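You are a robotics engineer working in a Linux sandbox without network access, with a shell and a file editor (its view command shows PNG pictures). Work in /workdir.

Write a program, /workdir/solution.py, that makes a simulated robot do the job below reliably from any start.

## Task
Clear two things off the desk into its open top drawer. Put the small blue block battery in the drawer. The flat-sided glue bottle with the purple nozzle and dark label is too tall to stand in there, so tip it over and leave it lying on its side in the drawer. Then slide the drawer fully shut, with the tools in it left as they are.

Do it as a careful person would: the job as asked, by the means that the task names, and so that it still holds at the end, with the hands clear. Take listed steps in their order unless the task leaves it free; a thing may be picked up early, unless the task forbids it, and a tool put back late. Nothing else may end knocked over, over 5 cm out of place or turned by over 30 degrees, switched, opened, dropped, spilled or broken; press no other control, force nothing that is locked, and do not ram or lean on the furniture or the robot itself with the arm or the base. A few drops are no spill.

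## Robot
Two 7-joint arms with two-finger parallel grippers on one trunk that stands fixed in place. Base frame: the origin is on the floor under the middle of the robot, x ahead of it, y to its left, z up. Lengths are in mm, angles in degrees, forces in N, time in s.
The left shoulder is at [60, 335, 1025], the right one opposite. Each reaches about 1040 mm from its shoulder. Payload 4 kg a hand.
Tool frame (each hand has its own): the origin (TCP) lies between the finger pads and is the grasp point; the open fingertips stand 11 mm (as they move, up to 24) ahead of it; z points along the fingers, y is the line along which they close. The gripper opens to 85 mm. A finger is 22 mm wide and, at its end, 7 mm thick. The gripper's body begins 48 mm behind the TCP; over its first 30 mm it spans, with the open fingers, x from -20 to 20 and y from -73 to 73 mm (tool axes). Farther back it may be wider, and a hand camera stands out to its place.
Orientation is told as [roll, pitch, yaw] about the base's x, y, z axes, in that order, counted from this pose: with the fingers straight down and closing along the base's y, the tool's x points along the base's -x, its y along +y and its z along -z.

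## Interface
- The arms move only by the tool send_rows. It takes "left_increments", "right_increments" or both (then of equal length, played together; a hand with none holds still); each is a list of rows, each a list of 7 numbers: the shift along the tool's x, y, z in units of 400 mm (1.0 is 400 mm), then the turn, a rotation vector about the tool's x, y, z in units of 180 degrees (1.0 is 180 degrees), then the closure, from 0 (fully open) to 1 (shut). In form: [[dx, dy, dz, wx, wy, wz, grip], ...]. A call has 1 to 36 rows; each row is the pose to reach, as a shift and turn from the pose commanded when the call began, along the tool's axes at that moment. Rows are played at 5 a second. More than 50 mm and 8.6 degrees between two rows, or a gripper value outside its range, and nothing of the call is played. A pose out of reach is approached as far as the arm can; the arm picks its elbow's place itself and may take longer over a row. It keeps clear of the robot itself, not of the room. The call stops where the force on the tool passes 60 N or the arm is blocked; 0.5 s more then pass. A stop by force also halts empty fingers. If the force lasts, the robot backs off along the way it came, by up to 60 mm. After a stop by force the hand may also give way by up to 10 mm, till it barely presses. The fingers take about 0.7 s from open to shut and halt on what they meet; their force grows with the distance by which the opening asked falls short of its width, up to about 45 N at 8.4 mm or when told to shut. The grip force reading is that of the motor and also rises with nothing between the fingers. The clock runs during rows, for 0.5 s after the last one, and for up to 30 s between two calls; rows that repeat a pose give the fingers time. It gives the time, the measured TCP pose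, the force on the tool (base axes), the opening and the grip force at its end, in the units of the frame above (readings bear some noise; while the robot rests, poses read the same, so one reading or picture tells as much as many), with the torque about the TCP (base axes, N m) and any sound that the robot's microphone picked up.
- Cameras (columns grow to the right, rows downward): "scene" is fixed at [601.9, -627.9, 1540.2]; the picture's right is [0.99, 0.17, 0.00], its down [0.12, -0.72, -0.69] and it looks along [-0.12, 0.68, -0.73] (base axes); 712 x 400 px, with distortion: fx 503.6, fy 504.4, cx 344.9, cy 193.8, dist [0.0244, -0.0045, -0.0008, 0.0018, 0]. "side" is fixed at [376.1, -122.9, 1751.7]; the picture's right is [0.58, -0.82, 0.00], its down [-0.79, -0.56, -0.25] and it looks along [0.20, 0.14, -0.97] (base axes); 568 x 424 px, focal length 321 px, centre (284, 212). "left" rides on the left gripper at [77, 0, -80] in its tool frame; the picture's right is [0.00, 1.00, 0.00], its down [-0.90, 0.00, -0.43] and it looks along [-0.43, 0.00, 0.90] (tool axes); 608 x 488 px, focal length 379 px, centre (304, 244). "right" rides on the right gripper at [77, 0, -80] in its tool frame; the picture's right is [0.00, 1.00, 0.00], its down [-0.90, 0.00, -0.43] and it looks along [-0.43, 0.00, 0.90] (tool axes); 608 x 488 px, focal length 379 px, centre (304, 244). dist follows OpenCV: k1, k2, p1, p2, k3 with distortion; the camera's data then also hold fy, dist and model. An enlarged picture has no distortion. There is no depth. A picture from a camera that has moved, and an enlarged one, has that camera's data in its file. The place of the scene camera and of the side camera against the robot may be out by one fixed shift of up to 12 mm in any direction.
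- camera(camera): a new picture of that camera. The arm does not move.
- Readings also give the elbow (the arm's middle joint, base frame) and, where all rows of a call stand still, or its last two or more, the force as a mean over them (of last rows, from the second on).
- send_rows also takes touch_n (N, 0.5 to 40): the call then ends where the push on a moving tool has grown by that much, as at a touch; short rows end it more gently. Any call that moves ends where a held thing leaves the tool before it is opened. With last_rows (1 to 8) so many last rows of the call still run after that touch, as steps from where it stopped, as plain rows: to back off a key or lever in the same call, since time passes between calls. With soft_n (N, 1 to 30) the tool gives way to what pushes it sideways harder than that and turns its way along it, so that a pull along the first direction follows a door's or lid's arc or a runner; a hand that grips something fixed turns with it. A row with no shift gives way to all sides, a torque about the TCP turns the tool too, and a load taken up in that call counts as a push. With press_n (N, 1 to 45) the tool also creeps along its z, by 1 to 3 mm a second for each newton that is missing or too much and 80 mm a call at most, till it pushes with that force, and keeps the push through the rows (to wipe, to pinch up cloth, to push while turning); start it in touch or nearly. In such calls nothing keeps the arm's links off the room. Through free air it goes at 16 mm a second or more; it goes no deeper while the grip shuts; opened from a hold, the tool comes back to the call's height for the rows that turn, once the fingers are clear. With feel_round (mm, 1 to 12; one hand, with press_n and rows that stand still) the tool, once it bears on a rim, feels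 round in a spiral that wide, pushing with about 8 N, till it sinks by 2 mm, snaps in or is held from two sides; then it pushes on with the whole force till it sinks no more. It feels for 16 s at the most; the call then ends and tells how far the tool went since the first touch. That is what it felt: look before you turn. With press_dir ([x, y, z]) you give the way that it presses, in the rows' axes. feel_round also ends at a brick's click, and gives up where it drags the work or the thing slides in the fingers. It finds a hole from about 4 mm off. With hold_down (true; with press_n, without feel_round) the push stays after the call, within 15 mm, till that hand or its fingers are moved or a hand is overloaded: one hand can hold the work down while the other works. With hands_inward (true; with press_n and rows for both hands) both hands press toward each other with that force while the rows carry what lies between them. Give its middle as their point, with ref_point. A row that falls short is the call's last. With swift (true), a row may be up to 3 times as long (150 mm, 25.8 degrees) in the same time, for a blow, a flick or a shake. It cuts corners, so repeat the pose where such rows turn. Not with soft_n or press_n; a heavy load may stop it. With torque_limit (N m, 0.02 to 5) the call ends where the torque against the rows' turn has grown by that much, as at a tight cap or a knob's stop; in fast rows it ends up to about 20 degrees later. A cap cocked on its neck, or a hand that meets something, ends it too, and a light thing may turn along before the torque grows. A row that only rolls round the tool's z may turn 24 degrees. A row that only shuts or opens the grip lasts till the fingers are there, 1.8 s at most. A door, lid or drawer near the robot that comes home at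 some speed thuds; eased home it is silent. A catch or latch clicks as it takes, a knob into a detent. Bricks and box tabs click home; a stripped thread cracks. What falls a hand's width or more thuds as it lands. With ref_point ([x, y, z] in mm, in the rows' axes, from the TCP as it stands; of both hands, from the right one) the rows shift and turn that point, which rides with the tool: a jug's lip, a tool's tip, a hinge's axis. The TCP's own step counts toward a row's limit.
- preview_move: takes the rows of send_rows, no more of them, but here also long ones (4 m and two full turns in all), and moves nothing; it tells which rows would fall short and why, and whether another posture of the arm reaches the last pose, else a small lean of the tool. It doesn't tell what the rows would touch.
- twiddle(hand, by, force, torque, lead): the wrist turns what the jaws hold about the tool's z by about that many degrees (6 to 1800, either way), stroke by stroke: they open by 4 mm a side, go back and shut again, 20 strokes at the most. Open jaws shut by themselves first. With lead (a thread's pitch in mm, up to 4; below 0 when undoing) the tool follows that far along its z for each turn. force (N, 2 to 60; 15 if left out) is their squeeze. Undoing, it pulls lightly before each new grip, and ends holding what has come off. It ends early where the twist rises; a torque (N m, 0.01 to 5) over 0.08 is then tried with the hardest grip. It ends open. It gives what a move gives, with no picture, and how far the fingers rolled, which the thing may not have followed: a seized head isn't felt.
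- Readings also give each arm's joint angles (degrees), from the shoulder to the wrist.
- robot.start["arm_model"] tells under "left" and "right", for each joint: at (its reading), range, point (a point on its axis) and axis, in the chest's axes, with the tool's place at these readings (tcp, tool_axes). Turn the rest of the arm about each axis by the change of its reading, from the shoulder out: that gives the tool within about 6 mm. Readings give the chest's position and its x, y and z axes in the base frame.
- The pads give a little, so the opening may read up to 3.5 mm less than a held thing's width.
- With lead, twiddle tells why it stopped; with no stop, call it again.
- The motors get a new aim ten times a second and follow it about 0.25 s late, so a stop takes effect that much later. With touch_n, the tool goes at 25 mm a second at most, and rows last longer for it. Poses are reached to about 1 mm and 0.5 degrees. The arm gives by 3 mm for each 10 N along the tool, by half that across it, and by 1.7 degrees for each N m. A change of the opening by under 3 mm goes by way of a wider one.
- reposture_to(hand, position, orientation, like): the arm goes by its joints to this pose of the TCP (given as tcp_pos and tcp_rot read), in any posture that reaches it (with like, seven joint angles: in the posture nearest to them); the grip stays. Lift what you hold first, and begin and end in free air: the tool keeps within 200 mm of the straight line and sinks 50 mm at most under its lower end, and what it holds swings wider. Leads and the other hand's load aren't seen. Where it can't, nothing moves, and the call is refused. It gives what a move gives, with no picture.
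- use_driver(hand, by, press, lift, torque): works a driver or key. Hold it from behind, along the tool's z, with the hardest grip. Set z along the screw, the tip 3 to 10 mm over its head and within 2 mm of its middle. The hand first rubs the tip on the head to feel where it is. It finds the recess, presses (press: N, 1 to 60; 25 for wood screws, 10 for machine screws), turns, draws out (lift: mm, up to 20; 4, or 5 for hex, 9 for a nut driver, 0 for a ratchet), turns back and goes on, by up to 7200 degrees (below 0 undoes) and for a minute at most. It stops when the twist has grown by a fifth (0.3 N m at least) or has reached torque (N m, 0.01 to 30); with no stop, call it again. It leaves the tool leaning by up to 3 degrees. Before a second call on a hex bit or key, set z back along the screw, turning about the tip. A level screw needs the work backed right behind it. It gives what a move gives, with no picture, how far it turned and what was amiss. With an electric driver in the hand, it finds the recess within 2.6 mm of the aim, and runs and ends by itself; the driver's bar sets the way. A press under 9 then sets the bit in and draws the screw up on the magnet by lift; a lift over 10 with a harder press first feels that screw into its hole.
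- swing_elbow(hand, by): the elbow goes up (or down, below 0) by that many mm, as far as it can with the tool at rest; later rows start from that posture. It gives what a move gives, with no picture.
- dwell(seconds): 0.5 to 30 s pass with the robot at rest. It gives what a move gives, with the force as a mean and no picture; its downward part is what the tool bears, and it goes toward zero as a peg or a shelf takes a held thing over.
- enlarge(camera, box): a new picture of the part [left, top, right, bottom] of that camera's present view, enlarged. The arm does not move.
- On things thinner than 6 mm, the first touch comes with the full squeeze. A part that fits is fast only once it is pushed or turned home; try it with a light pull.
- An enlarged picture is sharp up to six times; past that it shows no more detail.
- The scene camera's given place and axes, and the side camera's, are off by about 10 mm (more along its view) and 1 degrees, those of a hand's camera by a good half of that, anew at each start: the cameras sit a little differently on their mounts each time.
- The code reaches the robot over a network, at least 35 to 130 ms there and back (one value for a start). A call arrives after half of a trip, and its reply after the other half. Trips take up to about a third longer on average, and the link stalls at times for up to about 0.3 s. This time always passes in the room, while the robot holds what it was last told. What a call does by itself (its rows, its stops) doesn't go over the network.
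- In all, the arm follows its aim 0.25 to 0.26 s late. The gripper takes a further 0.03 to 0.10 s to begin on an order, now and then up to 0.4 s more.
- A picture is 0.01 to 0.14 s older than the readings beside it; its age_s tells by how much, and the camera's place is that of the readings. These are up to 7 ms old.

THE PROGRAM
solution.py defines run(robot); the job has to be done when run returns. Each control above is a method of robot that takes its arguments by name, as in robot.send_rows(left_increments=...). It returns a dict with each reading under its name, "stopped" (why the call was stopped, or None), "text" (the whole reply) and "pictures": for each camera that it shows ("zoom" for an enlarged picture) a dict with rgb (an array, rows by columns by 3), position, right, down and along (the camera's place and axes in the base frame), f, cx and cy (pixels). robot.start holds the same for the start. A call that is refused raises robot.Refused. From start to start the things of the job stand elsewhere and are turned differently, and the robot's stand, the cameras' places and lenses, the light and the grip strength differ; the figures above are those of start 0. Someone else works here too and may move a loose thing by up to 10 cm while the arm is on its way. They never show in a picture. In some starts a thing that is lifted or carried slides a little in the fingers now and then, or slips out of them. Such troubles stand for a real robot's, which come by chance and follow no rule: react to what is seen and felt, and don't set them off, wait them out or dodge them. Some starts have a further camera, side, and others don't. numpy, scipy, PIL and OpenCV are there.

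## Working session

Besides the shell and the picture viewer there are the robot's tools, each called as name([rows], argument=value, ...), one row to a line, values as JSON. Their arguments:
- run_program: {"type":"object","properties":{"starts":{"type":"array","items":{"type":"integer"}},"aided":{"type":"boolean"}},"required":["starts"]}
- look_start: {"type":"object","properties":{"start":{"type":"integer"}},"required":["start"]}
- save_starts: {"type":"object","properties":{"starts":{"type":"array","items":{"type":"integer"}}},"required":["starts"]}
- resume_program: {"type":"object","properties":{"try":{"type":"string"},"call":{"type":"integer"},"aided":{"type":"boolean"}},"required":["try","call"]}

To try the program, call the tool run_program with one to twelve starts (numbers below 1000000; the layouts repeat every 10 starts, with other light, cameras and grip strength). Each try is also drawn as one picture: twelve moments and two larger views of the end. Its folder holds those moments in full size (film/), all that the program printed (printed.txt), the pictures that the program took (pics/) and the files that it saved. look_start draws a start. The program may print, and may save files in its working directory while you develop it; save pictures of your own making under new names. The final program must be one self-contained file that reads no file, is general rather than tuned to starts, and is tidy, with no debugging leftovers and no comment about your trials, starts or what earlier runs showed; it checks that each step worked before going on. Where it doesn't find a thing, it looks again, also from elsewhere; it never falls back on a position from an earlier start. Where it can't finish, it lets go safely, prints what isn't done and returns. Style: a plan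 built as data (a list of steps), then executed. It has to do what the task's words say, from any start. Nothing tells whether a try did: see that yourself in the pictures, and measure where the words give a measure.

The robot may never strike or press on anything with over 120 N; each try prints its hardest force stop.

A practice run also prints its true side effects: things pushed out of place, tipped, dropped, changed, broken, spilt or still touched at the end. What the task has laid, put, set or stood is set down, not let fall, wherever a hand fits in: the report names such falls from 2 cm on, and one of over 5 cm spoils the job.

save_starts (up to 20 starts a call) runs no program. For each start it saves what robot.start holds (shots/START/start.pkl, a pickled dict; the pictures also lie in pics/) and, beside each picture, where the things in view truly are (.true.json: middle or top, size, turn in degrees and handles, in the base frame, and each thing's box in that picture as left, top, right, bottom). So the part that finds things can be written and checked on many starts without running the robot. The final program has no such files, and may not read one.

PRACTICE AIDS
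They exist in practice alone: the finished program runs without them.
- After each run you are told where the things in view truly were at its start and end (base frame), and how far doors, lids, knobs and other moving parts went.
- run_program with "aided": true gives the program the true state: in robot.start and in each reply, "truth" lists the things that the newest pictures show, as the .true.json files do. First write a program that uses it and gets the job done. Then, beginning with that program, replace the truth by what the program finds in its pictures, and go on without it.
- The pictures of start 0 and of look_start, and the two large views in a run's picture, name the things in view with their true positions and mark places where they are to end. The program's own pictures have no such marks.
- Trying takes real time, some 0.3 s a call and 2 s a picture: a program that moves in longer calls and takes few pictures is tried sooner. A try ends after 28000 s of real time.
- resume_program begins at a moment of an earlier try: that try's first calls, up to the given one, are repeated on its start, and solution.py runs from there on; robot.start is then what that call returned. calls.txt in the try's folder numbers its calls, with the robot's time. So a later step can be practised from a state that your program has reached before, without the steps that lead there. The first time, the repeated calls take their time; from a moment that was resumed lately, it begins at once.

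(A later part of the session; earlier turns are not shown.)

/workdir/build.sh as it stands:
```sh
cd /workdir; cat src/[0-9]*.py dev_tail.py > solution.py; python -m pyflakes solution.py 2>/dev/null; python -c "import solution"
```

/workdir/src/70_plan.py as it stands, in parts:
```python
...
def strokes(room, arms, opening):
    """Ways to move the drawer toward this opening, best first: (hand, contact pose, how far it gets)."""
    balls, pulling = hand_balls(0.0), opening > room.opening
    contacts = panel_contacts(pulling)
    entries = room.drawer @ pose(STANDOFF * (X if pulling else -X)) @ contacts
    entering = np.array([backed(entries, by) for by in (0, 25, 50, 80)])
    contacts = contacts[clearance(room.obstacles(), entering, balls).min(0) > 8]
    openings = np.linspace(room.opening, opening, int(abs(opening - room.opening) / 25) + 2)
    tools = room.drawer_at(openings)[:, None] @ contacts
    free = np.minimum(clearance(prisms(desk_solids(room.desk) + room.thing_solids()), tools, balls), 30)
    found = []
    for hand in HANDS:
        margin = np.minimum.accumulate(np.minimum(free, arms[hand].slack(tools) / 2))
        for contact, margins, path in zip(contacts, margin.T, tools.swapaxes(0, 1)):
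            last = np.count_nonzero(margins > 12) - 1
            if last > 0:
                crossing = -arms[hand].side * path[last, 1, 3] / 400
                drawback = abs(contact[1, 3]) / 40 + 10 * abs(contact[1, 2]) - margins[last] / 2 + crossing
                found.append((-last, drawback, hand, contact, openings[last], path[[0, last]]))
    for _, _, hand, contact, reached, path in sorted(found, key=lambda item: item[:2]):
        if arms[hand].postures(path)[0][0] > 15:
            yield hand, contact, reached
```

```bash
                self.find(thing)

    def confirm(self, thing, view):
        """Check that the thing is still where it was, as far as the view shows that place."""
        _, seen, whole = thing.outline.evidence(thing.pose[None], view, 1.5)[:, 0]
        if seen < 0.5 * whole or not self.room.in_sight(thing, view.eye):
            return
        expected = thing.pose
        found, fit = thing.outline.fitted(expected, [view], (3, 3, 0, 0, 0, 4))
        colour = colour_share(thing, found, [view])
        sure = fit * (1 if colour is None else colour) * 2 ** thing.false_alarms
        if sure < 0.25 or apart(expected, found)[0] > 8 + 4 * thing.false_alarms:
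            thing.located = False
            self.find(thing)
            thing.false_alarms += int(apart(expected, thing.pose)[0] < 4)
            raise Setback(f"the {thing.name} seemed to have been moved")

    # Handling a thing

    def take(self, thing, transfers):
        """Grip the thing for the first of the transfers that the arm can do, and return that one."""
        driver, views = self.driver, []
        for transfer in itertools.islice(transfers, 5):
            hand, tool = transfer.hand, thing.pose @ transfer.grasp
            hover = backed(tool, APPROACH)
            self.make_way_for(hand)
            if self.travel(hand, [self.over(hand, hover), hover, tool, *transfer.onward_path()]):
                break
        else:
            return None
        driver.set_gap(hand, opened(transfer.width, SPARE_TO_TAKE))
        for station in (None, hover, backed(tool, 50)):
            if station is not None:
                driver.follow(hand, [station], 120)
            views.append(self.snap(hand))
            for other in self.room.things:
                if other is thing or not self.room.is_inside_drawer(other):
                    self.confirm(other, views[-1])
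        thing.pose, _ = thing.outline.fitted(thing.pose, views, (1.5, 1.5, 0, 0, 0, 2))
        thing.located = False
        tool = thing.pose @ transfer.grasp
        driver.follow(hand, [backed(tool, 25), tool], 60, touch_n=5)
        if abs(driver.set_gap(hand, transfer.width - SQUEEZE) - transfer.width) > 5:
            driver.set_gap(hand, opened(transfer.width, SPARE_TO_TAKE))
            raise Setback(f"the fingers missed the {thing.name}")
        return transfer

    def has_slid(self, thing, transfer):
        """See how the thing sits in the fingers now, and whether that matters for the transfer."""
        tool = self.driver.tool(transfer.hand)
        thing.pose = expected = tool @ inverse(transfer.grasp)
        if thing.tinted:
            thing.pose = held_pose(thing, self.snap(transfer.hand), tool, transfer.grasp)
        return np.linalg.norm(carried(thing.pose - expected, thing.surface), axis=1).max() > 6

    def reroute(self, thing, transfer, goal):
        """Change the transfer to suit how and where the thing is held now, if a way is found."""
        hand = transfer.hand
        grasp = inverse(thing.pose) @ self.driver.tool(hand)
        options = Planner(self.room, self.arms, thing, held=True).deliveries(hand, grasp, transfer.width, goal)
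        for option in itertools.islice(options, 4):
            if self.driver.can_follow(hand, option.onward_path()):
                transfer.grasp, transfer.goal, transfer.route = option.grasp, option.goal, option.route
                return True
        return False

    def carry(self, thing, transfer, reroutes=4):
        """Bring the held thing to just over its goal, on a new way whenever it has slid."""
        legs = [(transfer.route[:1], 80, {}), (transfer.route[1:], 130, {})]
        if transfer.route[-1][2, 3] > transfer.end[2, 3] + HOVER + 10:
            legs.append(([raised(transfer.end, HOVER)], 50, {"touch_n": 5}))
        for path, speed, guard in legs:
            if path:
                self.driver.follow(transfer.hand, path, speed, **guard)
                if self.has_slid(thing, transfer) and reroutes and self.reroute(thing, transfer, transfer.goal):
                    return self.carry(thing, transfer, reroutes - 1)

    def lower(self, thing, transfer):
        """Go down till the thing rests; a touch above the goal is felt for again, more firmly."""
        driver, hand = self.driver, transfer.hand
        for force in (3, 5, 7):
            touched = driver.move(hand, [raised(transfer.end, -15)], 12, touch_n=force)
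            height = driver.tool(hand)[2, 3] - transfer.end[2, 3]
            if not touched or height < 6 or not driver.is_holding(hand):
                break
        if not touched or height > 18:
            raise Setback(f"the {thing.name} doesn't come to rest where it should")

    def deliver(self, thing, transfer):
        """Set the held thing down at its goal, or else where it came from, and leave it."""
        driver, hand = self.driver, transfer.hand
        for fallback in (transfer.goal, thing.pose, None):
            try:
                self.carry(thing, transfer)
                self.lower(thing, transfer)
                break
            except Setback as setback:
                print(f"carrying the {thing.name}: {setback}")
            if not driver.is_holding(hand):
                break
            self.has_slid(thing, transfer)
            if fallback is None or not self.reroute(thing, transfer, fallback):
                floor = self.room.drawer_floor.level
                driver.move(hand, [at_height(driver.tool(hand), floor)], 25, touch_n=4)
                break
        thing.fell = not driver.is_holding(hand)
        thing.pose = driver.tool(hand) @ inverse(transfer.grasp)
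        driver.set_gap(hand, opened(transfer.width, SPARE_TO_LEAVE))
        if apart(driver.tool(hand), transfer.end)[0] < 20:
            driver.follow(hand, [backed(driver.tool(hand), APPROACH)], 80)
        else:
            driver.follow(hand, self.way_up(hand) or [driver.tool(hand)], 80)
        below = self.room.surface_below(thing.pose)
        thing.pose = raised(thing.pose, below.level - lowest(thing.pose, thing.surface))

    def slide(self, opening):
        """One stroke that moves the drawer toward the opening.  Returns whether it met a stop."""
        room, driver = self.room, self.driver
        away = np.sign(opening - room.opening) * STANDOFF * X
        for hand, contact, reached in itertools.islice(strokes(room, self.arms, opening), 6):
            entry = room.drawer @ pose(away) @ contact
            hover = backed(entry, 80)
            self.make_way_for(hand)
            if self.travel(hand, [self.over(hand, hover), hover, entry, room.drawer_at(reached) @ contact]):
                break
        else:
            raise Setback("no hand can get at the drawer")
        driver.set_gap(hand, 0.0)
        driver.follow(hand, [hover], 150)
        driver.follow(hand, [entry], 100, touch_n=8)
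        legs = [(room.opening, 20, 20), (reached, 80, 20)]
        if reached < 1:
            legs[1:] = [(min(15, room.opening), 80, 20), (-10, 8, 10)]
        stopped = any(driver.move(hand, [room.drawer_at(aim) @ contact], speed, touch_n=force)
                      for aim, speed, force in legs)
        tool = driver.tool(hand)
        room.drawer = room.drawer_at(PANEL_SHUT + contact[0, 3] - (inverse(room.desk) @ tool)[0, 3])
        leaving = pose(room.desk[:3, :3] @ away) @ tool
        driver.follow(hand, [leaving], 50)
        driver.follow(hand, [backed(leaving, 80)], 150)
        return stopped

    # The steps of the plan

    def survey(self):
        """Find the furniture and the two things; the hand cameras are calibrated on the way."""
        room = self.room
        room.desk = None
        desk, drawer, _ = find_desk(self.views, rough=True)
        on_desk, in_drawer = (desk @ (130, 320, 30, 1))[:3], (drawer @ (130, 0, -100, 1))[:3]
        fresh = self.look(in_drawer, 3, "right") + self.look(in_drawer, 2, "left") + self.look(on_desk, 3, "left")
        self.views = [view for view in self.views if view.hand] + fresh
        self.errors, doubts = mounting_errors(self.views)
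        for view in self.views:
            view.correct(self.errors[view.hand])
        desk, drawer, quality = find_desk(self.views, rough=False)
        if max(doubts.values()) > 1.0 or quality < 0.45:
            raise Setback("the pictures don't show the drawer well enough")
        room.desk, room.drawer = desk, drawer
        for thing in room.things:
            found, sure = locate(thing, fresh, [room.desk_top])
            thing.pose, thing.located = (found, True) if sure > SURE else (None, False)
        self.find_all()
        room.desk_clutter = clutter(fresh, room.desk_top, room.thing_solids())

    def widen(self):
        """Draw the drawer out to give the hand room beside the desk's edge, and map its floor."""
        room, outline = self.room, drawer_outline()
        if room.opening < WORKING_OPENING - 15:
            self.drawer_views = []
            self.slide(WORKING_OPENING)
        self.drawer_views += self.look((room.drawer @ (190, 0, DRAWER_FLOOR, 1))[:3], 4, tilts=(5, 20))
        guesses = room.drawer_at(np.arange(60, FULL_TRAVEL + 10, 2))
        guess = guesses[outline.score(guesses, self.drawer_views, 2).argmax()]
        room.drawer, quality = outline.fitted(guess, self.drawer_views, (2, 0, 0, 0, 0, 0), room.desk[:3, :3])
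        if quality < 0.35 or room.opening < WORKING_OPENING - 15:
            raise Setback("the drawer hasn't come out far enough")
        solids = desk_solids(room.desk)[:1] + drawer_solids(room.drawer)
        room.drawer_clutter = clutter(self.drawer_views, room.drawer_floor, solids)
        if not len(drawer_spots(room, self.bottle)[0]):
            raise Setback("no bare place for the bottle is to be seen in the drawer")

    def stow(self, thing):
        """Bring the thing into the drawer, by way of handier places on the desk if need be."""
        room = self.room
        for _ in range(5):
            self.find_all()
            inside = room.is_inside_drawer(thing)
            if inside and not thing.fell:
                return
            planner = Planner(room, self.arms, thing)
            options = [(thing, planner.into_drawer() if inside else planner.transfers())]
            if not inside:
                options += [(other, Planner(room, self.arms, other).aside()) for other in room.things_after(thing)]
            for moved, transfers in options:
                transfer = self.take(moved, transfers)
                if transfer:
                    self.deliver(moved, transfer)
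                    break
            else:
                if inside:
                    return
                thing.located = False
                raise Setback(f"no hand can take the {thing.name} where it is")
        raise Setback(f"the {thing.name} is still not in the drawer")

    def shut(self):
        """Push the drawer in, stroke by stroke, till it is felt to be home."""
        self.room.forget_contents()
        stopped = any(self.slide(0.0) for _ in range(4))
        if not stopped or abs(self.room.opening) > 5:
            raise Setback(f"the drawer is {self.room.opening:.0f} mm from shut")

    def withdraw(self):
        for hand in HANDS:
            self.park(hand)


def succeeds(title, action, arguments, tries):
    for _ in range(tries):
        try:
            action(*arguments)
            return True
        except Setback as setback:
            print(f"{title}: {setback}")
    return False


def run(robot):
    job = Job(robot)
    plan = [("find the drawer and the two things", job.survey, (), 3),
            ("draw the drawer out and map its floor", job.widen, (), 3),
            ("put the battery in the drawer", job.stow, (job.battery,), 6),
            ("lay the glue bottle in the drawer", job.stow, (job.bottle,), 6),
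            ("slide the drawer shut", job.shut, (), 3),
            ("take the hands clear", job.withdraw, (), 2)]
    for number, step in enumerate(plan):
        if not succeeds(*step):
            succeeds(*plan[-1])
            print("Not done:", "; ".join(title for title, *_ in plan[number:-1] or plan[-1:]))
            return
    print("Done.")
EOF
python - <<'EOF'
p='/workdir/src/50_room.py'; s=open(p).read()
a='''    def surface_under(self, frame):
        return self.desk_top if frame[2, 3] > self.desk[2, 3] else self.drawer_floor
'''
assert a in s
s=s.replace(a,'''    def is_over_desk(self, frame):
        return frame[2, 3] > self.desk[2, 3] and (inverse(self.desk) @ frame)[0, 3] > 0

    def surface_under(self, frame):
        return self.desk_top if self.is_over_desk(frame) else self.drawer_floor
''')
open(p,'w').write(s)
p='/workdir/src/80_job.py'; s=open(p).read(); s=s.replace('surface_below','surface_under'); open(p,'w').write(s)
p='/workdir/src/70_plan.py'; s=open(p).read()
s=s.replace("desk_spots if self.room.surface_under(goal).level > DESK_HEIGHT - 50 else drawer_spots","desk_spots if self.room.is_over_desk(goal) else drawer_spots")
s=s.replace('''        on_desk = carried(inverse(desk), np.array([start[:3, 3], goal[:3, 3]]))[:, 0].max() > 0
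        level = desk[2, 3] + (0 if on_desk else DRAWER_RIM)
''','''        level = desk[2, 3] + (0 if any(map(self.room.is_over_desk, (start, goal))) else DRAWER_RIM)
''')
open(p,'w').write(s)
EOF
cat > dev_tail.py <<'EOF'


np.set_printoptions(precision=1, suppress=True, linewidth=200)
import pickle as _pk, sys as _sys, builtins as _b, time as _time
_rec = []
_state = {'n': 0}
def note(*a):
    with open('log.txt', 'a') as f: _b.print('[%d]' % _state['n'], *a, file=f)
def print(*a):
    _b.print('[%d]' % _state['n'], str(a[0])[:170], *a[1:]); note('PRINT', *a)
_call0 = Driver._call
def _call1(self, control, **k):
    try:
        r = _call0(self, control, **k)
    except Setback as e:
        note('REFUSED', control, e); raise
    _state['n'] += 1
    f = _sys._getframe(1); names = []
    while f and len(names) < 5:
        if f.f_code.co_name != '_w': names.append(f.f_code.co_name)
        f = f.f_back
    with open('replies.txt', 'a') as o: _b.print('[%d]' % _state['n'], control, '<'.join(names), {a: (b if 'incre' not in a else len(b)) for a, b in k.items()}, '\n   ', r.get('text', '').replace('\n', ' | '), file=o)
    return r
Driver._call = _call1
def _snap2(self, hand):
    pic = self.driver.picture(hand)
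    view = View(pic, hand, self.driver.gap(hand)); view.correct(self.errors[hand])
    f = _sys._getframe(1); hold = None
    if f.f_code.co_name == 'has_slid': hold = f.f_locals['thing'].name, f.f_locals['transfer'].grasp
    _rec.append(dict(pic=dict(pic), hand=hand, gap=self.driver.gap(hand), tag=f.f_code.co_name, tool=self.driver.tool(hand), t=self.driver.readings['t'], n=_state['n'],
                     poses=[t.pose for t in self.room.things], hold=hold, desk=self.room.desk, drawer=self.room.drawer))
    _state['job'] = self
    return view
Job.snap = _snap2
def _after(owner, name, fn):
    f0 = owner[name] if isinstance(owner, dict) else getattr(owner, name)
    def _w(*a, **k):
        r = f0(*a, **k)
        try: fn(r, *a, **k)
        except Exception as e: note('hook error', name, repr(e))
        return r
    if isinstance(owner, dict): owner[name] = _w
    else: setattr(owner, name, _w)
_G = globals()
def _p(P): return None if P is None else (np.round(P[:3, 3], 1), np.round(P[:3, 2], 2) * 10)
_after(_G, 'mounting_errors', lambda r, v: note('doubts', np.round(list(r[1].values()), 2) * 10))
_after(_G, 'find_desk', lambda r, v, rough: note('desk', rough, r[0][:3, 3], r[1][:3, 3], 'q %.2f' % r[2]))
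_after(_G, 'locate', lambda r, t, v, s: note('locate', t.name, len(v), '%.2f' % r[1], *(_p(r[0]) or ()), t.pose is not None and r[0] is not None and np.round(apart(t.pose, r[0]), 1)))
def _conf(r, j, t, v):
    _, seen, whole = t.outline.evidence(t.pose[None], v, 1.5)[:, 0]
    found, fit = t.outline.fitted(t.pose, [v], (3, 3, 0, 0, 0, 4))
    note('  confirm', t.name, 'seen %.2f' % (seen / whole), 'sight', j.room.in_sight(t, v.eye), 'fit %.2f' % fit, 'colour', colour_share(t, found, [v]), np.round(apart(t.pose, found), 1))
_after(Job, 'confirm', _conf)
def _tr(j, t): return '%s w%.0f grasp %s %s cam %.1f goal %s %s lift %.0f' % (t.hand, t.width, np.round(t.grasp[:3, 3]), np.round(t.grasp[:3, 2], 1), t.grasp[2, 0], np.round((inverse(j.room.desk) @ t.goal)[:3, 3]), np.round((inverse(j.room.desk) @ t.goal)[:3, 2], 1), t.route[0][2, 3] - 750)
_after(Job, 'take', lambda r, j, t, ts: note('took', t.name, r and (_tr(j, r), j.driver.gap(r.hand), j.driver.readings[r.hand + '_finger_force'])))
_after(Job, 'has_slid', lambda r, j, t, tr: note('  slid', r, np.round(np.r_[difference(j.driver.tool(tr.hand) @ inverse(tr.grasp), t.pose)], 1), 'gap', j.driver.gap(tr.hand)))
_after(Job, 'reroute', lambda r, j, t, tr, g: note('reroute', r, _tr(j, tr), len(tr.route)))
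_after(Job, 'lower', lambda r, j, t, tr: note('lowered', np.round(j.driver.tool(tr.hand)[:3, 3] - tr.end[:3, 3], 1)))
_after(Job, 'deliver', lambda r, j, t, tr: note('delivered', t.name, 'fell', t.fell, *_p(t.pose)))
_after(Job, 'slide', lambda r, j, o: note('slid drawer', r, '%.1f' % j.room.opening))
_after(Job, 'widen', lambda r, j: note('widened %.1f' % j.room.opening, 'best bottle room %.1f' % (100 / drawer_spots(j.room, j.bottle)[1].min())))
_after(Driver, 'reposture', lambda r, d, h, t, l: note('  reposture', h, r))
_run = run
def run(robot):
    _state['n'] = 0; _rec.clear(); t0 = _time.process_time()
    try: _run(robot)
    finally:
        j = _state.get('job')
        note('cpu', round(_time.process_time() - t0), 't', j and j.driver.readings['t'])
        _pk.dump(dict(rec=_rec, errors=j and j.errors), open('rec.pkl', 'wb'))
EOF
sh build.sh
python - <<'EOF'
s=open('/workdir/t8.py').read()
s=s.replace("R.drawer_clutter=o2+[scattered(pencil,594,618)],np.vstack([carried(M,taken),pencil])","R.drawer_clutter=Clutter(o2+[scattered(pencil,594,618)],np.vstack([carried(M,taken),pencil]))")
s=s.replace("'lift %.0f'%(p.route[0][2,3]-full[1][2,3]))","'lift %.0f'%(p.route[0][2,3]-full[1][2,3]),p.hand,p.width,p.grasp[:3,3],p.grasp[:3,2],(inverse(R.desk)@p.goal)[:3,3])")
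open('/workdir/t8.py','w').write(s)
EOF
cat > t9.py <<'EOF'
from t8 import *
for s in (1,5,6,7,9,10):
    R,arms,B,G=room_for(s,300); t0=time.time()
    h,c,r=next(strokes(R,arms,372)); print(s,'pull',h,r,c[:3,3],c[:3,2]*10,c[:3,0])
    R.drawer=R.drawer_at(372); R.forget_contents()
    while R.opening>1:
        h,c,r=next(strokes(R,arms,0)); print('   push',h,round(r),c[:3,3],c[:3,2]*10,c[:3,0],round(time.time()-t0,1)); R.drawer=R.drawer_at(r)
EOF
(python t8.py 1 2 3 4 5 > o1.txt 2>&1 & python t8.py 6 7 8 9 10 > o2.txt 2>&1; wait); cat o1.txt o2.txt; python t9.py
```

```text
1 battery NONE 10.9
1 glue bottle t 9.5 margins [122, 121, 120] lift 20 right 66.0 [ 0.   3.7 -0.5] [-0.  -0.9 -0.4] [100. 150.  60.]
1 battery t 7.3 margins [32, -6, -40] lift 20 left 26.0 [ 0.  -5.5  9.5] [ 0.   0.5 -0.9] [-146.  -132.  -133.5]
1 glue bottle t 6.2 margins [37, 14, 2] lift 20 right 66.0 [  0.    3.7 -10.5] [-0.  -0.9 -0.4] [ -80.   82. -135.]
2 battery NONE 11.5
2 glue bottle t 7.8 margins [110, 99, 98] lift 20 left 42.0 [-10.4   0.   21. ] [ 0.9  0.  -0.5] [100. 175.  60.]
2 battery t 7.5 margins [19, 0, -2] lift 20 left 17.5 [-7.5  0.  13. ] [ 0.5  0.  -0.9] [-216.   -52.  -133.5]
2 glue bottle t 6.3 margins [37, 14, 2] lift 20 right 66.0 [  0.   -3.7 -10.5] [ 0.   0.9 -0.4] [ -80.   82. -135.]
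3 battery t 20.4 margins [117, 103, 92] lift 200 left 26.0 [ 0.  -9.5 16.5] [ 0.   0.5 -0.9] [-156.  -132.  -133.5]
3 glue bottle t 6.6 margins [37, 2, 1] lift 20 right 66.0 [  0.    3.7 -10.5] [-0.  -0.9 -0.4] [ -80.   82. -135.]
4 battery t 6.8 margins [100, 77, 55] lift 20 left 17.5 [ 5.5 -0.   9.5] [-0.5  0.  -0.9] [-226.   -32.  -133.5]
4 glue bottle t 5.6 margins [16, 14, 6] lift 20 left 66.0 [  0.    3.9 -11. ] [-0.  -1.  -0.3] [ -80.   82. -135.]
5 battery t 6.9 margins [31, 5, -23] lift 20 left 26.0 [ 0.  -2.8 10.6] [ 0.   0.3 -1. ] [-216.   -42.  -133.5]
5 glue bottle t 11.9 margins [59, 59, 59] lift 20 left 42.0 [-11.6   0.   18.1] [ 1.   0.  -0.3] [150. 150.  60.]
5 glue bottle t 5.5 margins [42, 14, 5] lift 20 right 66.0 [  0.   -3.7 -10.5] [ 0.   0.9 -0.4] [ -80.   86. -135.]
6 battery t 10.7 margins [39, 28, 15] lift 200 left 17.5 [-5.5  0.   9.5] [ 0.5  0.  -0.9] [-226.   -32.  -133.5]
6 glue bottle t 7.3 margins [9, 0, -30] lift 20 left 66.0 [  0.   -3.7 -10.5] [ 0.   0.9 -0.4] [ -76.   58. -135.]
7 battery t 9.7 margins [80, 42, 31] lift 20 left 26.0 [ 0. -0. 11.] [ 0.  0. -1.] [-216.   -52.  -133.5]
7 glue bottle t 9.3 margins [5, -20, -65] lift 20 left 66.0 [  0.    4.  -11.4] [-0.  -1.  -0.1] [ -88.   98. -135.]
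8 battery t 8.5 margins [86, 74, 52] lift 20 left 17.5 [ 5.5 -0.   9.5] [-0.5  0.  -0.9] [-216.   -52.  -133.5]
8 glue bottle t 6.3 margins [44, 24, 3] lift 20 right 66.0 [  0.   -3.7 -10.5] [ 0.   0.9 -0.4] [ -80.   82. -135.]
9 battery t 9.8 margins [79, 79, 79] lift 20 right 17.5 [-0.  0. 11.] [ 0.  0. -1.] [-216.   -42.  -133.5]
9 glue bottle t 7.8 margins [42, 12, 11] lift 20 right 66.0 [  0.   -3.9 -11. ] [ 0.   1.  -0.3] [ -84.   94. -135.]
10 battery t 9.5 margins [91, 80, 71] lift 20 left 17.5 [-0.  0. 11.] [ 0.  0. -1.] [-216.   -32.  -133.5]
10 glue bottle t 16.1 margins [97, 97, 97] lift 20 left 42.0 [11.6 -0.  18.1] [-1.   0.  -0.3] [125. 300.  60.]
10 glue bottle t 6.9 margins [33, 17, 0] lift 20 right 66.0 [  0.    3.7 -10.5] [-0.  -0.9 -0.4] [ -80.   94. -135.]
1 pull right 372.0 [ 29.   0. -23.] [  0.   0. -10.] [-1.  0.  0.]
   push left 50 [-24.7   0.  -38. ] [ 7.1  0.  -7.1] [0.7 0.  0.7] 0.6
   push right 0 [ -26.3    0.  -138. ] [ 8.7  0.  -5. ] [-0.5  0.  -0.9] 1.0
5 pull right 372.0 [ 29.   0. -23.] [  0.   0. -10.] [-1.  0.  0.]
   push left 74 [-15.7   0.  -31.5] [ 2.1  0.  -9.8] [1.  0.  0.2] 0.5
   push right 0 [ -26.3    0.  -138. ] [ 8.7  0.  -5. ] [-0.5  0.  -0.9] 0.9
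6 pull right 372.0 [ 29.   0. -23.] [  0.   0. -10.] [-1.  0.  0.]
   push right 0 [ -26.3    0.  -138. ] [ 8.7  0.  -5. ] [-0.5  0.  -0.9] 0.6
7 pull left 372.0 [ 29.   0. -23.] [  0.   0. -10.] [-1.  0.  0.]
   push left 0 [ -26.4  -88.6 -144.2] [ 9.   3.6 -2.4] [-0.4  0.7 -0.5] 0.6
9 pull left 372.0 [ 29.   0. -23.] [  0.   0. -10.] [-1.  0.  0.]
   push left 74 [-15.7   2.  -31.6] [ 2.1 -0.8 -9.7] [1.  0.  0.2] 0.5
   push right 0 [ -26.3    0.  -138. ] [ 8.7  0.  -5. ] [-0.5  0.  -0.9] 0.8
10 pull right 372.0 [ 29.   0. -23.] [  0.   0. -10.] [-1.  0.  0.]
   push left 50 [-24.7   0.  -38. ] [ 7.1  0.  -7.1] [0.7 0.  0.7] 0.6
   push right 0 [ -26.3    0.  -138. ] [ 8.7  0.  -5. ] [-0.5  0.  -0.9] 0.9
```

```bash
cd /workdir && sed -i 's/balls, pulling = hand_balls(0.0), opening > room.opening/balls, pulling = hand_balls(0.0), opening > 0/' src/70_plan.py && sed -i 's/away = np.sign(opening - room.opening) \* STANDOFF \* X/away = STANDOFF * (X if opening > 0 else -X)/' src/80_job.py && sh build.sh
```

```text
(no output)
```

run_program(starts=[4,5,6,7,8,9])

```text
start 4: the program ran to its end; ended at 358 s after 148 calls; force stops 0; side effects: none; picture: runs/008_start4/film.png
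truly, at the start (base frame, mm): block battery middle [908.0, 327.0, 774.0], turned -161.0 degrees; top desk drawer floor top [640.0, -120.0, 594.0], turned -90.0 degrees; glue bottle middle [741.0, 415.0, 837.0], turned 134.0 degrees; top desk drawer middle [643.0, -120.0, 621.0], slid to 300.0 (shut 0.0, open 380.0); tape measure middle [505.0, -230.0, 627.0], turned -82.0 degrees
truly, at the end (base frame, mm): block battery middle [827.0, -153.0, 618.0], turned 60.0 degrees; glue bottle middle [959.0, -35.0, 615.0], turned -126.0 degrees; top desk drawer middle [943.0, -120.0, 621.0], slid to -0.0 (shut 0.0, open 380.0)
truly, parts that move: top desk drawer slides from 0 (shut) to 380 (open) mm: 300 at the start, -0 to 369 on the way, -0 at the end; tester slider slides from 0 (shut) to 14 (open) mm: -0 at the start, -0 to -0 on the way, -0 at the end; sprung jaw slides from 0 (shut) to 3 (open) mm: -0 at the start, -0 to -0 on the way, -0 at the end; connector lever seven turns from 0 (shut) to 16 (open) degrees: -0 at the start, -0 to -0 on the way, -0 at the end; connector lever five turns from 0 (shut) to 16 (open) degrees: -0 at the start, -0 to -0 on the way, -0 at the end; middle desk drawer slides from 0 (shut) to 380 (open) mm: 0 at the start, 0 to 0 on the way, 0 at the end
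[148] Done.

start 5: the program ran to its end; ended at 417 s after 183 calls; force stops 0; side effects: none; picture: runs/008_start5/film.png
truly, at the start (base frame, mm): block battery middle [778.0, 143.0, 774.0], turned -95.0 degrees; top desk drawer floor top [590.0, -120.0, 594.0], turned -90.0 degrees; glue bottle middle [813.0, 291.0, 837.0], turned -4.0 degrees; top desk drawer middle [593.0, -120.0, 621.0], slid to 300.0 (shut 0.0, open 380.0); tape measure middle [455.0, -230.0, 627.0], turned -82.0 degrees; microfibre cloth middle [792.0, -182.0, 753.0]; pliers middle [547.0, -132.0, 602.0], turned -86.0 degrees; insulating tape middle [465.0, -75.0, 603.0], turned -50.0 degrees; marker pen middle [650.0, -195.0, 603.0], turned -100.0 degrees
truly, at the end (base frame, mm): block battery middle [868.0, -253.0, 618.0], turned 180.0 degrees; glue bottle middle [909.0, -30.0, 615.0], turned -129.0 degrees; top desk drawer middle [893.0, -120.0, 621.0], slid to -0.0 (shut 0.0, open 380.0)
truly, parts that move: top desk drawer slides from 0 (shut) to 380 (open) mm: 300 at the start, -0 to 371.4 on the way, -0 at the end; tester slider slides from 0 (shut) to 14 (open) mm: -0 at the start, -0 to -0 on the way, -0 at the end; sprung jaw slides from 0 (shut) to 3 (open) mm: -0 at the start, -0 to -0 on the way, -0 at the end; connector lever seven turns from 0 (shut) to 16 (open) degrees: -0 at the start, -0 to -0 on the way, -0 at the end; connector lever five turns from 0 (shut) to 16 (open) degrees: -0 at the start, -0 to -0 on the way, -0 at the end; connector lever eight turns from 0 (shut) to 16 (open) degrees: -0 at the start, -0 to -0 on the way, -0 at the end; middle desk drawer slides from 0 (shut) to 380 (open) mm: 0 at the start, 0 to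 0 on the way, 0 at the end
[183] Done.

start 6: the program ran to its end; ended at 320 s after 136 calls; force stops 0; side effects: none; picture: runs/008_start6/film.png
truly, at the start (base frame, mm): block battery middle [635.0, 246.0, 774.0], turned -37.0 degrees; top desk drawer floor top [750.0, -56.0, 594.0], turned -45.0 degrees; glue bottle middle [730.0, 146.0, 837.0], turned -139.0 degrees; top desk drawer middle [752.0, -54.0, 621.0], slid to 300.0 (shut 0.0, open 380.0)
truly, at the end (base frame, mm): block battery middle [847.0, 208.0, 618.0], turned -45.0 degrees; glue bottle middle [921.0, 231.0, 615.0], turned 87.0 degrees; top desk drawer middle [964.0, 158.0, 621.0], slid to -0.0 (shut 0.0, open 380.0); red holder lead middle [558.0, 681.0, 751.0]
truly, parts that move: top desk drawer slides from 0 (shut) to 380 (open) mm: 300 at the start, -0 to 370.9 on the way, -0 at the end; tester slider slides from 0 (shut) to 14 (open) mm: -0 at the start, -0 to -0 on the way, -0 at the end; sprung jaw slides from 0 (shut) to 3 (open) mm: -0 at the start, -0 to -0 on the way, -0 at the end; middle desk drawer slides from 0 (shut) to 380 (open) mm: 0 at the start, 0 to 0 on the way, 0 at the end
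[136] Done.

start 7: the program ran to its end; ended at 432 s after 178 calls; force stops 0; side effects: none; picture: runs/008_start7/film.png
truly, at the start (base frame, mm): block battery middle [482.0, 769.0, 774.0], turned 174.0 degrees; top desk drawer floor top [573.0, 332.0, 594.0], turned -45.0 degrees; glue bottle middle [519.0, 522.0, 837.0], turned 69.0 degrees; top desk drawer middle [575.0, 335.0, 621.0], slid to 300.0 (shut 0.0, open 380.0); battery tester middle [682.0, 739.0, 764.0], turned -42.0 degrees; tester slider middle [713.0, 725.0, 773.0], slid to -0.0 (shut 0.0, open 14.0); drilled plywood offcut middle [634.0, 802.0, 754.0], turned 37.0 degrees; microfibre cloth middle [760.0, 432.0, 753.0]; sponge middle [841.0, 615.0, 766.0]; tape measure middle [555.0, 159.0, 627.0], turned -37.0 degrees; pencil middle [651.0, 424.0, 598.0], turned -40.0 degrees
truly, at the end (base frame, mm): block battery middle [757.0, 442.0, 618.0], turned 165.0 degrees; glue bottle middle [773.0, 610.0, 615.0], turned 21.0 degrees; top desk drawer middle [787.0, 547.0, 621.0], slid to -0.0 (shut 0.0, open 380.0)
truly, parts that move: top desk drawer slides from 0 (shut) to 380 (open) mm: 300 at the start, -0 to 369.3 on the way, -0 at the end; tester slider slides from 0 (shut) to 14 (open) mm: -0 at the start, -0 to -0 on the way, -0 at the end; sprung jaw slides from 0 (shut) to 3 (open) mm: -0 at the start, -0 to -0 on the way, -0 at the end; middle desk drawer slides from 0 (shut) to 380 (open) mm: 0 at the start, 0 to 0 on the way, 0 at the end
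[66] carrying the battery: the left hand was stopped on its way: stopped in row 19 (left hand): the held thing left the tool; the commanded pose is now the measured one
[137] slide the drawer shut: the left hand was stopped on its way: it fell short
[176] Done.

start 8: the program ran to its end; ended at 413 s after 156 calls; force stops 0; side effects: none; picture: runs/008_start8/film.png
truly, at the start (base frame, mm): block battery middle [718.0, 140.0, 774.0], turned 158.0 degrees; top desk drawer floor top [640.0, -70.0, 594.0], turned -90.0 degrees; glue bottle middle [799.0, 200.0, 837.0], turned -22.0 degrees; top desk drawer middle [643.0, -70.0, 621.0], slid to 300.0 (shut 0.0, open 380.0); tape measure middle [505.0, -180.0, 627.0], turned -82.0 degrees; pliers middle [597.0, -82.0, 602.0], turned -86.0 degrees; microfibre cloth middle [842.0, -132.0, 753.0]; insulating tape middle [515.0, -25.0, 603.0], turned -50.0 degrees; marker pen middle [700.0, -145.0, 603.0], turned -100.0 degrees; insulating tape middle [510.0, 50.0, 603.0], turned -90.0 degrees
truly, at the end (base frame, mm): block battery middle [887.0, 58.0, 618.0], turned -90.0 degrees; glue bottle middle [970.0, 2.0, 615.0], turned -168.0 degrees; top desk drawer middle [943.0, -70.0, 621.0], slid to -0.0 (shut 0.0, open 380.0)
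truly, parts that move: top desk drawer slides from 0 (shut) to 380 (open) mm: 300 at the start, -0 to 369.8 on the way, -0 at the end; tester slider slides from 0 (shut) to 14 (open) mm: -0 at the start, -0 to -0 on the way, -0 at the end; sprung jaw slides from 0 (shut) to 3 (open) mm: -0 at the start, -0 to -0 on the way, -0 at the end; middle desk drawer slides from 0 (shut) to 380 (open) mm: 0 at the start, 0 to 0 on the way, 0 at the end
[156] Done.

start 9: the program ran to its end; ended at 364 s after 151 calls; force stops 0; side effects: none; picture: runs/008_start9/film.png
truly, at the start (base frame, mm): block battery middle [659.0, -56.0, 774.0], turned -173.0 degrees; top desk drawer floor top [590.0, -170.0, 594.0], turned -90.0 degrees; glue bottle middle [848.0, 195.0, 837.0], turned -64.0 degrees; top desk drawer middle [593.0, -170.0, 621.0], slid to 300.0 (shut 0.0, open 380.0); tape measure middle [455.0, -280.0, 627.0], turned -82.0 degrees; microfibre cloth middle [792.0, -232.0, 753.0]; pliers middle [547.0, -182.0, 602.0], turned -86.0 degrees; insulating tape middle [465.0, -125.0, 603.0], turned -50.0 degrees; marker pen middle [650.0, -245.0, 603.0], turned -100.0 degrees; insulating tape middle [460.0, -50.0, 603.0], turned -90.0 degrees; pencil middle [710.0, -160.0, 598.0], turned -85.0 degrees
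truly, at the end (base frame, mm): block battery middle [795.0, -223.0, 618.0], turned -150.0 degrees; glue bottle middle [914.0, -86.0, 615.0], turned 43.0 degrees; top desk drawer middle [893.0, -170.0, 621.0], slid to -0.0 (shut 0.0, open 380.0)
truly, parts that move: top desk drawer slides from 0 (shut) to 380 (open) mm: 300 at the start, -0 to 368.4 on the way, -0 at the end; tester slider slides from 0 (shut) to 14 (open) mm: -0 at the start, -0 to -0 on the way, -0 at the end; middle desk drawer slides from 0 (shut) to 380 (open) mm: 0 at the start, 0 to 0 on the way, 0 at the end; sprung jaw slides from 0 (shut) to 3 (open) mm: -0 at the start, -0 to -0 on the way, -0 at the end; connector lever seven turns from 0 (shut) to 16 (open) degrees: -0 at the start, -0 to -0 on the way, -0 at the end
[151] Done.
```

```bash
cd /workdir; cut -c1-200 runs/008_start7/log.txt; grep -A1 '^\[137\]' runs/008_start7/replies.txt | cut -c1-900; for s in 4 5 6 8 9; do echo == $s; grep -v -e confirm -e doubts -e 'desk ' -e reposture runs/008_start$s/log.txt | cut -c1-170; done; cat runs/008*/log.txt | grep confirm | cut -d' ' -f5- | sort | awk '{print}' | head -100 | cut -c1-90 > o1.txt
```

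```text
[0] desk True [615.5 363.2 750. ] [433.1 179.8 750. ] q 0.42
[4]   reposture left True
[31] doubts [3.2 5.4]
[31] desk False [608.9 368.3 749.4] [424.6 184.4 749.4] q 0.58
[31] locate battery 8 0.63 [483.1 768.7 771.9] [ 0.  0. 10.] False
[31] locate glue bottle 8 0.60 [519.8 521.9 809.4] [ 0.  0. 10.] False
[40] slid drawer False 370.4
[54] widened 369.1 best bottle room 18.4
[58]   confirm battery seen 1.00 sight True fit 0.69 colour 1 [1.4 2.7]
[58]   confirm glue bottle seen 0.94 sight True fit 0.63 colour 1 [2.1 1.2]
[60]   confirm battery seen 1.00 sight True fit 0.81 colour 1 [1.3 2.6]
[60]   confirm glue bottle seen 0.20 sight True fit 0.53 colour None [4.6 1.1]
[62]   confirm battery seen 1.00 sight True fit 0.84 colour 1 [1.4 3.1]
[62]   confirm glue bottle seen 0.00 sight True fit 0.00 colour None [4.2 3.1]
[64] took battery ('left w26 grasp [ 0. -0. 11.] [ 0.  0. -1.] cam -0.0 goal [-213.  -42. -133.] [0. 0. 1.] lift 53', 26.2, 33.2)
[65]   slid False [0. 0. 0. 0. 0. 0.] gap 26.2
[66] PRINT carrying the battery: the left hand was stopped on its way: stopped in row 19 (left hand): the held thing left the tool; the commanded pose is now the measured one
[70] delivered battery fell True [637.2 447.2 771.9] [-0. -0. 10.]
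[77] locate battery 2 0.63 [677.8 555.4 771.9] [ 0.  0. 10.] [115.5 175.6]
[81]   confirm battery seen 1.00 sight True fit 0.70 colour 1 [0.6 2.9]
[81]   confirm glue bottle seen 1.00 sight True fit 0.61 colour 1 [0.9 2.3]
[83]   confirm battery seen 1.00 sight True fit 0.84 colour 1 [1. 4.]
[83]   confirm glue bottle seen 0.39 sight True fit 0.68 colour None [1.3 1.6]
[85]   confirm battery seen 1.00 sight True fit 0.86 colour 1 [1.  3.9]
[85]   confirm glue bottle seen 0.16 sight True fit 0.55 colour None [3.7 3.1]
[87] took battery ('left w26 grasp [ 0.  0. 11.] [-0. -0. -1.] cam -0.0 goal [-213.  -52. -133.] [0. 0. 1.] lift 53', 26.6, 33.4)
[88]   slid False [0. 0. 0. 0. 0. 0.] gap 26.6
[89]   slid False [0. 0. 0. 0. 0. 0.] gap 26.6
[90]   slid False [0. 0. 0. 0. 0. 0.] gap 26.6
[91] lowered [ 1.5 -0.3  5.4]
[94] delivered battery fell False [496.4 180.7 616. ] [-0. -0. 10.]
[102] locate battery 2 0.52 [497.4 181.4 615.9] [ 0.  0. 10.] [  1.2 178.6]
[106]   confirm glue bottle seen 0.38 sight True fit 0.75 colour 1 [2.6 0.2]
[108]   confirm glue bottle seen 1.00 sight True fit 0.77 colour 1 [0.2 1.5]
[110]   confirm glue bottle seen 0.87 sight True fit 0.73 colour 0.9090909090909091 [0.1 1.7]
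[112] took glue bottle ('left w66 grasp [ 0.  3. 10.] [-0.  -0.9 -0.5] cam -0.9 goal [ -73.   78. -135.] [-0.4 -0.9  0. ] lift 89', 65.6, 33.9)
[114]   slid False [0. 0. 0. 0. 0. 0.] gap 65.6
[116]   slid False [0. 0. 0. 0. 0. 0.] gap 64.7
[118]   slid False [0. 0. 0. 0. 0. 0.] gap 64.7
[119] lowered [ 0.3  1.2 -2.8]
[122] delivered glue bottle fell False [502.3 373.1 614.4] [ 3.6 -9.3  0. ]
[130] locate glue bottle 2 0.60 [501.9 376.8 614.4] [ 3.5 -9.4  0. ] [3.7 0.2]
[133]   reposture left True
[137] PRINT slide the drawer shut: the left hand was stopped on its way: it fell short
[141]   reposture left True
[142] REFUSED reposture_to the robot refused reposture_to: it found no way there; nothing moved
[142]   reposture left False
[142] REFUSED reposture_to the robot refused reposture_to: it found no way there; nothing moved
[142]   reposture left False
[145]   reposture left True
[147]   reposture left True
[149]   reposture left True
[153]   reposture left True
[162] slid drawer False 25.5
[173] slid drawer True 1.1
[176] PRINT Done.
[176] cpu 76 t 432.4
[137] send_rows move<follow<slide<<genexpr><shut {'left_increments': 17} 
    t: 313.1 | left_tcp_pos: [378.8, -24.6, 634.0] | left_tcp_rot: [73.8, -29.9, -15.2] | left_wrist_force: [0.4, -0.8, 1.3] | left_torque: [-0.01, -0.03, -0.01] | left_finger_gap: 0.0 | left_finger_force: 21.4 | left_joint angles: [76.3, 111.9, 47.5, 10.3, 1.1, 118.6, 104.9] | left_elbow: [158.9, -47.9, 864.1] | left hand out of reach, approached as far as the arm can: row 16 (row 16: joint 6 at its end (1 is at the shoulder); short by 10.0 mm and 0.0 degrees) | right_tcp_pos: [381.0, -481.2, 1098.5] | right_tcp_rot: [0.1, -0.1, -49.9] | right_wrist_force: [-0.4, -1.4, -0.9] | right_torque: [0.02, -0.04, 0.0] | right_finger_gap: 85.5 | right_finger_force: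 0.0 | right_joint angles: [17.3, 6.3, 48.8, 92.0, -4.9, 83.7, 161.9] | right_elbow: [111.4, -319.9, 1442.4] | left joints allow a turn about the tool's z of: [70.0, -250.0] | chest position: [-0.0, 0.0, 1024.7] | chest axes: [[1.0, 0.0
== 4
[34] locate battery 8 0.55 [908.6 326.9 773.1] [ 0.  0. 10.] False
[34] locate glue bottle 8 0.61 [741.7 414.8 810.6] [ 0.  0. 10.] False
[45] slid drawer False 370.0
[62] widened 368.6 best bottle room 21.6
[74] took battery ('left w18 grasp [-6.  0. 10.] [ 0.5  0.  -0.9] cam 0.5 goal [-233.  -32. -134.] [0. 0. 1.] lift 53', 17.8, 26.5)
[75]   slid False [0. 0. 0. 0. 0. 0.] gap 17.8
[76]   slid False [0. 0. 0. 0. 0. 0.] gap 17.8
[77]   slid False [0. 0. 0. 0. 0. 0.] gap 17.8
[78] lowered [0.3 0.2 0.2]
[81] delivered battery fell False [ 458.8 -152.3  617.2] [ 0.1  0.  10. ]
[89] locate battery 2 0.63 [ 458.2 -153.8  617.1] [ 0.  0. 10.] [1.7 0.4]
[102] took glue bottle ('left w66 grasp [  0.   4. -11.] [-0.  -1.  -0.3] cam 1.0 goal [ -81.   70. -135.] [-0.8  0.6  0. ] lift 70', 65.1, 26.7)
[104]   slid False [ 0.1 -0.2 -2.6  1.4  0.5 -0. ] gap 65.1
[106]   slid False [ 0.  -0.2 -1.9  1.2  0.1 -0. ] gap 65.1
[108]   slid False [ 0.  -0.2 -1.7  1.5  0.3 -0. ] gap 65.1
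[109] lowered [-0.6 -0.4  0.8]
[112] delivered glue bottle fell False [610.  -49.8 615.7] [-8.1  5.8  0. ]
[120] locate glue bottle 2 0.58 [613.3 -51.4 615.6] [-8.2  5.8  0. ] [3.7 0.5]
[129] slid drawer False 49.3
[145] slid drawer True 1.1
[148] PRINT Done.
[148] cpu 60 t 357.9
== 5
[29] locate battery 8 0.59 [778.1 142.5 772.3] [ 0.  0. 10.] False
[29] locate glue bottle 8 0.64 [812.9 290.4 809.8] [ 0.  0. 10.] False
[40] slid drawer False 371.8
[54] widened 369.5 best bottle room 18.4
[69] took battery ('left w26 grasp [ 0. -3. 11.] [ 0.   0.3 -1. ] cam -0.3 goal [-144. -132. -133.] [0. 0. 1.] lift 53', 26.5, 21.9)
[70]   slid False [0. 0. 0. 0. 0. 0.] gap 26.5
[71]   slid False [0. 0. 0. 0. 0. 0.] gap 26.5
[72]   slid False [0. 0. 0. 0. 0. 0.] gap 26.5
[73] lowered [ 0.  -0.8 -0.2]
[76] delivered battery fell False [ 496.7 -252.1  616.4] [ 0.  0. 10.]
[85] locate battery 2 0.44 [ 497.8 -252.5  616.3] [ 0.  0. 10.] [  1.1 179.6]
[100] took glue bottle ('left w42 grasp [-12.   0.  18.] [ 1.   0.  -0.3] cam 1.0 goal [125. 150.  60.] [0. 0. 1.] lift 98', 41.2, 21.9)
[102]   slid False [-0.2  0.1 -0.3  0.4  0.8  0. ] gap 41.2
[104]   slid False [-0.2  0.  -0.4  0.1  0.8  0. ] gap 41.2
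[105] lowered [0.5 0.4 0.4]
[108] delivered glue bottle fell False [765.9  30.9 809.9] [-0.  0. 10.]
[116] locate glue bottle 2 0.56 [765.1  30.1 809.8] [ 0.  0. 10.] [1.2 1.1]
[129] took glue bottle ('left w66 grasp [  0.   4. -11.] [-0.  -1.  -0.1] cam 1.0 goal [ -82.   74. -135.] [-0.7  0.7  0. ] lift 68', 65.2, 21.5)
[131]   slid True [-1.2 -3.4  4.8 11.6 -4.1  0. ] gap 65.2
[132] reroute True left w66 grasp [ -0.   4. -17.] [-0.  -1.   0.1] cam 1.0 goal [ -82.   74. -135.] [-0.7  0.7  0. ] lift 67 10
[134]   slid False [0. 0. 0. 0. 0. 0.] gap 65.2
[136]   slid True [ 0.2  1.2 -2.6 -4.9  0.9  0. ] gap 65.2
[137] reroute True left w66 grasp [ -0.   4. -15.] [-0. -1. -0.] cam 1.0 goal [ -82.   74. -135.] [-0.7  0.7  0. ] lift 47 1
[139]   slid False [0. 0. 0. 0. 0. 0.] gap 65.2
[141]   slid False [0. 0. 0. 0. 0. 0.] gap 65.2
[144] lowered [-0.4 -0.2  4.8]
[147] delivered glue bottle fell False [558.9 -45.6 614.9] [-7.4  6.7  0. ]
[158] locate glue bottle 2 0.65 [560.1 -48.6 614.8] [-7.8  6.3  0. ] [3.2 2.9]
[167] slid drawer False 74.2
[180] slid drawer True 0.2
[183] PRINT Done.
[183] cpu 90 t 416.7
== 6
[31] locate battery 8 0.68 [634.9 245.7 772.7] [ 0.  0. 10.] False
[31] locate glue bottle 8 0.67 [729.6 145.4 810.2] [ 0.  0. 10.] False
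[45] slid drawer False 369.9
[59] widened 370.1 best bottle room 18.8
[74] took battery ('left w18 grasp [-0.  0. 11.] [ 0.  0. -1.] cam -0.0 goal [-164.  118. -134.] [0. 0. 1.] lift 234', 17.6, 41.6)
[75]   slid False [0. 0. 0. 0. 0. 0.] gap 17.6
[76]   slid False [0. 0. 0. 0. 0. 0.] gap 17.6
[78]   slid False [0. 0. 0. 0. 0. 0.] gap 17.6
[79] lowered [-0.3 -0.5 -0.4]
[82] delivered battery fell False [584.4 -54.  616.7] [ 0. -0. 10.]
[90] locate battery 2 0.51 [585.1 -54.7 616.7] [ 0.  0. 10.] [  1.1 179. ]
[100] took glue bottle ('left w66 grasp [  0.  -3. -10.] [ 0.   0.9 -0.5] cam -0.9 goal [ -78.   62. -135.] [-0.7  0.7  0. ] lift 70', 65.2, 42.1)
[102]   slid False [0. 0. 0. 0. 0. 0.] gap 65.2
[104]   slid False [0. 0. 0. 0. 0. 0.] gap 65.2
[106]   slid False [0. 0. 0. 0. 0. 0.] gap 65.2
[107] lowered [ 0.4  0.1 -0.3]
[110] delivered glue bottle fell False [685.7 -32.6 615.2] [-10.    0.6   0. ]
[118] locate glue bottle 2 0.68 [686.9 -32.6 615.2] [-10.    0.5   0. ] [1.2 0.4]
[133] slid drawer True -1.0
[136] PRINT Done.
[136] cpu 58 t 319.7
== 8
[30] locate battery 8 0.68 [717.9 140.  773.1] [ 0.  0. 10.] False
[30] locate glue bottle 8 0.60 [798.9 199.9 810.6] [ 0.  0. 10.] False
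[41] slid drawer False 370.5
[55] widened 370.2 best bottle room 22.0
[70] took battery ('left w18 grasp [ 6. -0. 10.] [-0.5  0.  -0.9] cam 0.5 goal [-174.  128. -134.] [0. 0. 1.] lift 53', 17.6, 22.8)
[71]   slid False [0. 0. 0. 0. 0. 0.] gap 17.6
[72]   slid False [0. 0. 0. 0. 0. 0.] gap 17.6
[73]   slid False [0. 0. 0. 0. 0. 0.] gap 17.6
[74] lowered [ 0.6 -0.7 -0.3]
[77] delivered battery fell False [516.7  57.1 617.1] [-0. -0. 10.]
[85] locate battery 2 0.44 [516.3  57.4 617.1] [ 0.  0. 10.] [0.6 0.2]
[101] took glue bottle ('right w66 grasp [  0.  -4. -11.] [ 0.   1.  -0.1] cam 1.0 goal [ -94.   98. -135.] [ 0.2 -1.   0. ] lift 69', 65.1, 22.9)
[103]   slid False [0. 0. 0. 0. 0. 0.] gap 65.1
[105]   slid False [0. 0. 0. 0. 0. 0.] gap 65.1
[107]   slid False [0. 0. 0. 0. 0. 0.] gap 65.1
[108] lowered [-0.4  0.2 -0.5]
[111] delivered glue bottle fell False [595.8  28.3 615.6] [ 2.1 -9.8 -0. ]
[122] locate glue bottle 2 0.67 [595.8  29.  615.6] [ 2.2 -9.8  0. ] [0.7 0.7]
[136] slid drawer False 49.7
[152] slid drawer True 0.7
[156] PRINT Done.
[156] cpu 63 t 413.3
== 9
[30] locate battery 8 0.60 [659.8 -55.6 773.5] [ 0.  0. 10.] False
[30] locate glue bottle 8 0.66 [849.1 195.2 811. ] [ 0.  0. 10.] False
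[39] slid drawer False 369.7
[54] widened 371.1 best bottle room 22.0
[64] took battery ('right w18 grasp [-0.  0. 11.] [ 0.  0. -1.] cam 0.0 goal [-215.  -52. -134.] [0. 0. 1.] lift 54', 17.5, 25.6)
[65]   slid False [0. 0. 0. 0. 0. 0.] gap 17.5
[66]   slid False [0. 0. 0. 0. 0. 0.] gap 17.5
[67]   slid False [0. 0. 0. 0. 0. 0.] gap 17.5
[68] lowered [ 0.8 -0.8  5. ]
[71] delivered battery fell False [ 427.  -222.5  617.5] [-0.  0. 10.]
[79] locate battery 2 0.55 [ 426.3 -223.2  617.5] [ 0.  0. 10.] [1.  0.8]
[94] took glue bottle ('left w66 grasp [ 0. -4. -1.] [ 0.   1.  -0.1] cam 1.0 goal [ -75.   66. -135.] [-0.7  0.7  0. ] lift 80', 65.1, 25.5)
[96]   slid False [ 0.   0.   0.8 -0.2  0.2 -0. ] gap 65.1
[98]   slid True [ 0.   0.1 -1.1 -4.2  0.5  0. ] gap 65.1
[99] reroute True left w66 grasp [-0. -4. -1.] [ 0.   1.  -0.1] cam 1.0 goal [ -75.   66. -135.] [-0.7  0.7  0. ] lift 45 1
[101]   slid False [ 0.   0.  -0.1 -0.2  0.2  0. ] gap 65.1
[103]   slid False [-0.   0.  -0.4 -0.4 -0.2  0. ] gap 65.1
[104] lowered [-0.1 -0.3  4.6]
[107] delivered glue bottle fell False [ 566.  -104.1  616. ] [-6.7  7.5 -0. ]
[115] locate glue bottle 2 0.74 [ 565.8 -105.1  616. ] [-6.8  7.3  0. ] [1.1 1.4]
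[124] slid drawer False 76.6
[148] slid drawer True 0.8
[151] PRINT Done.
[151] cpu 70 t 363.6
```

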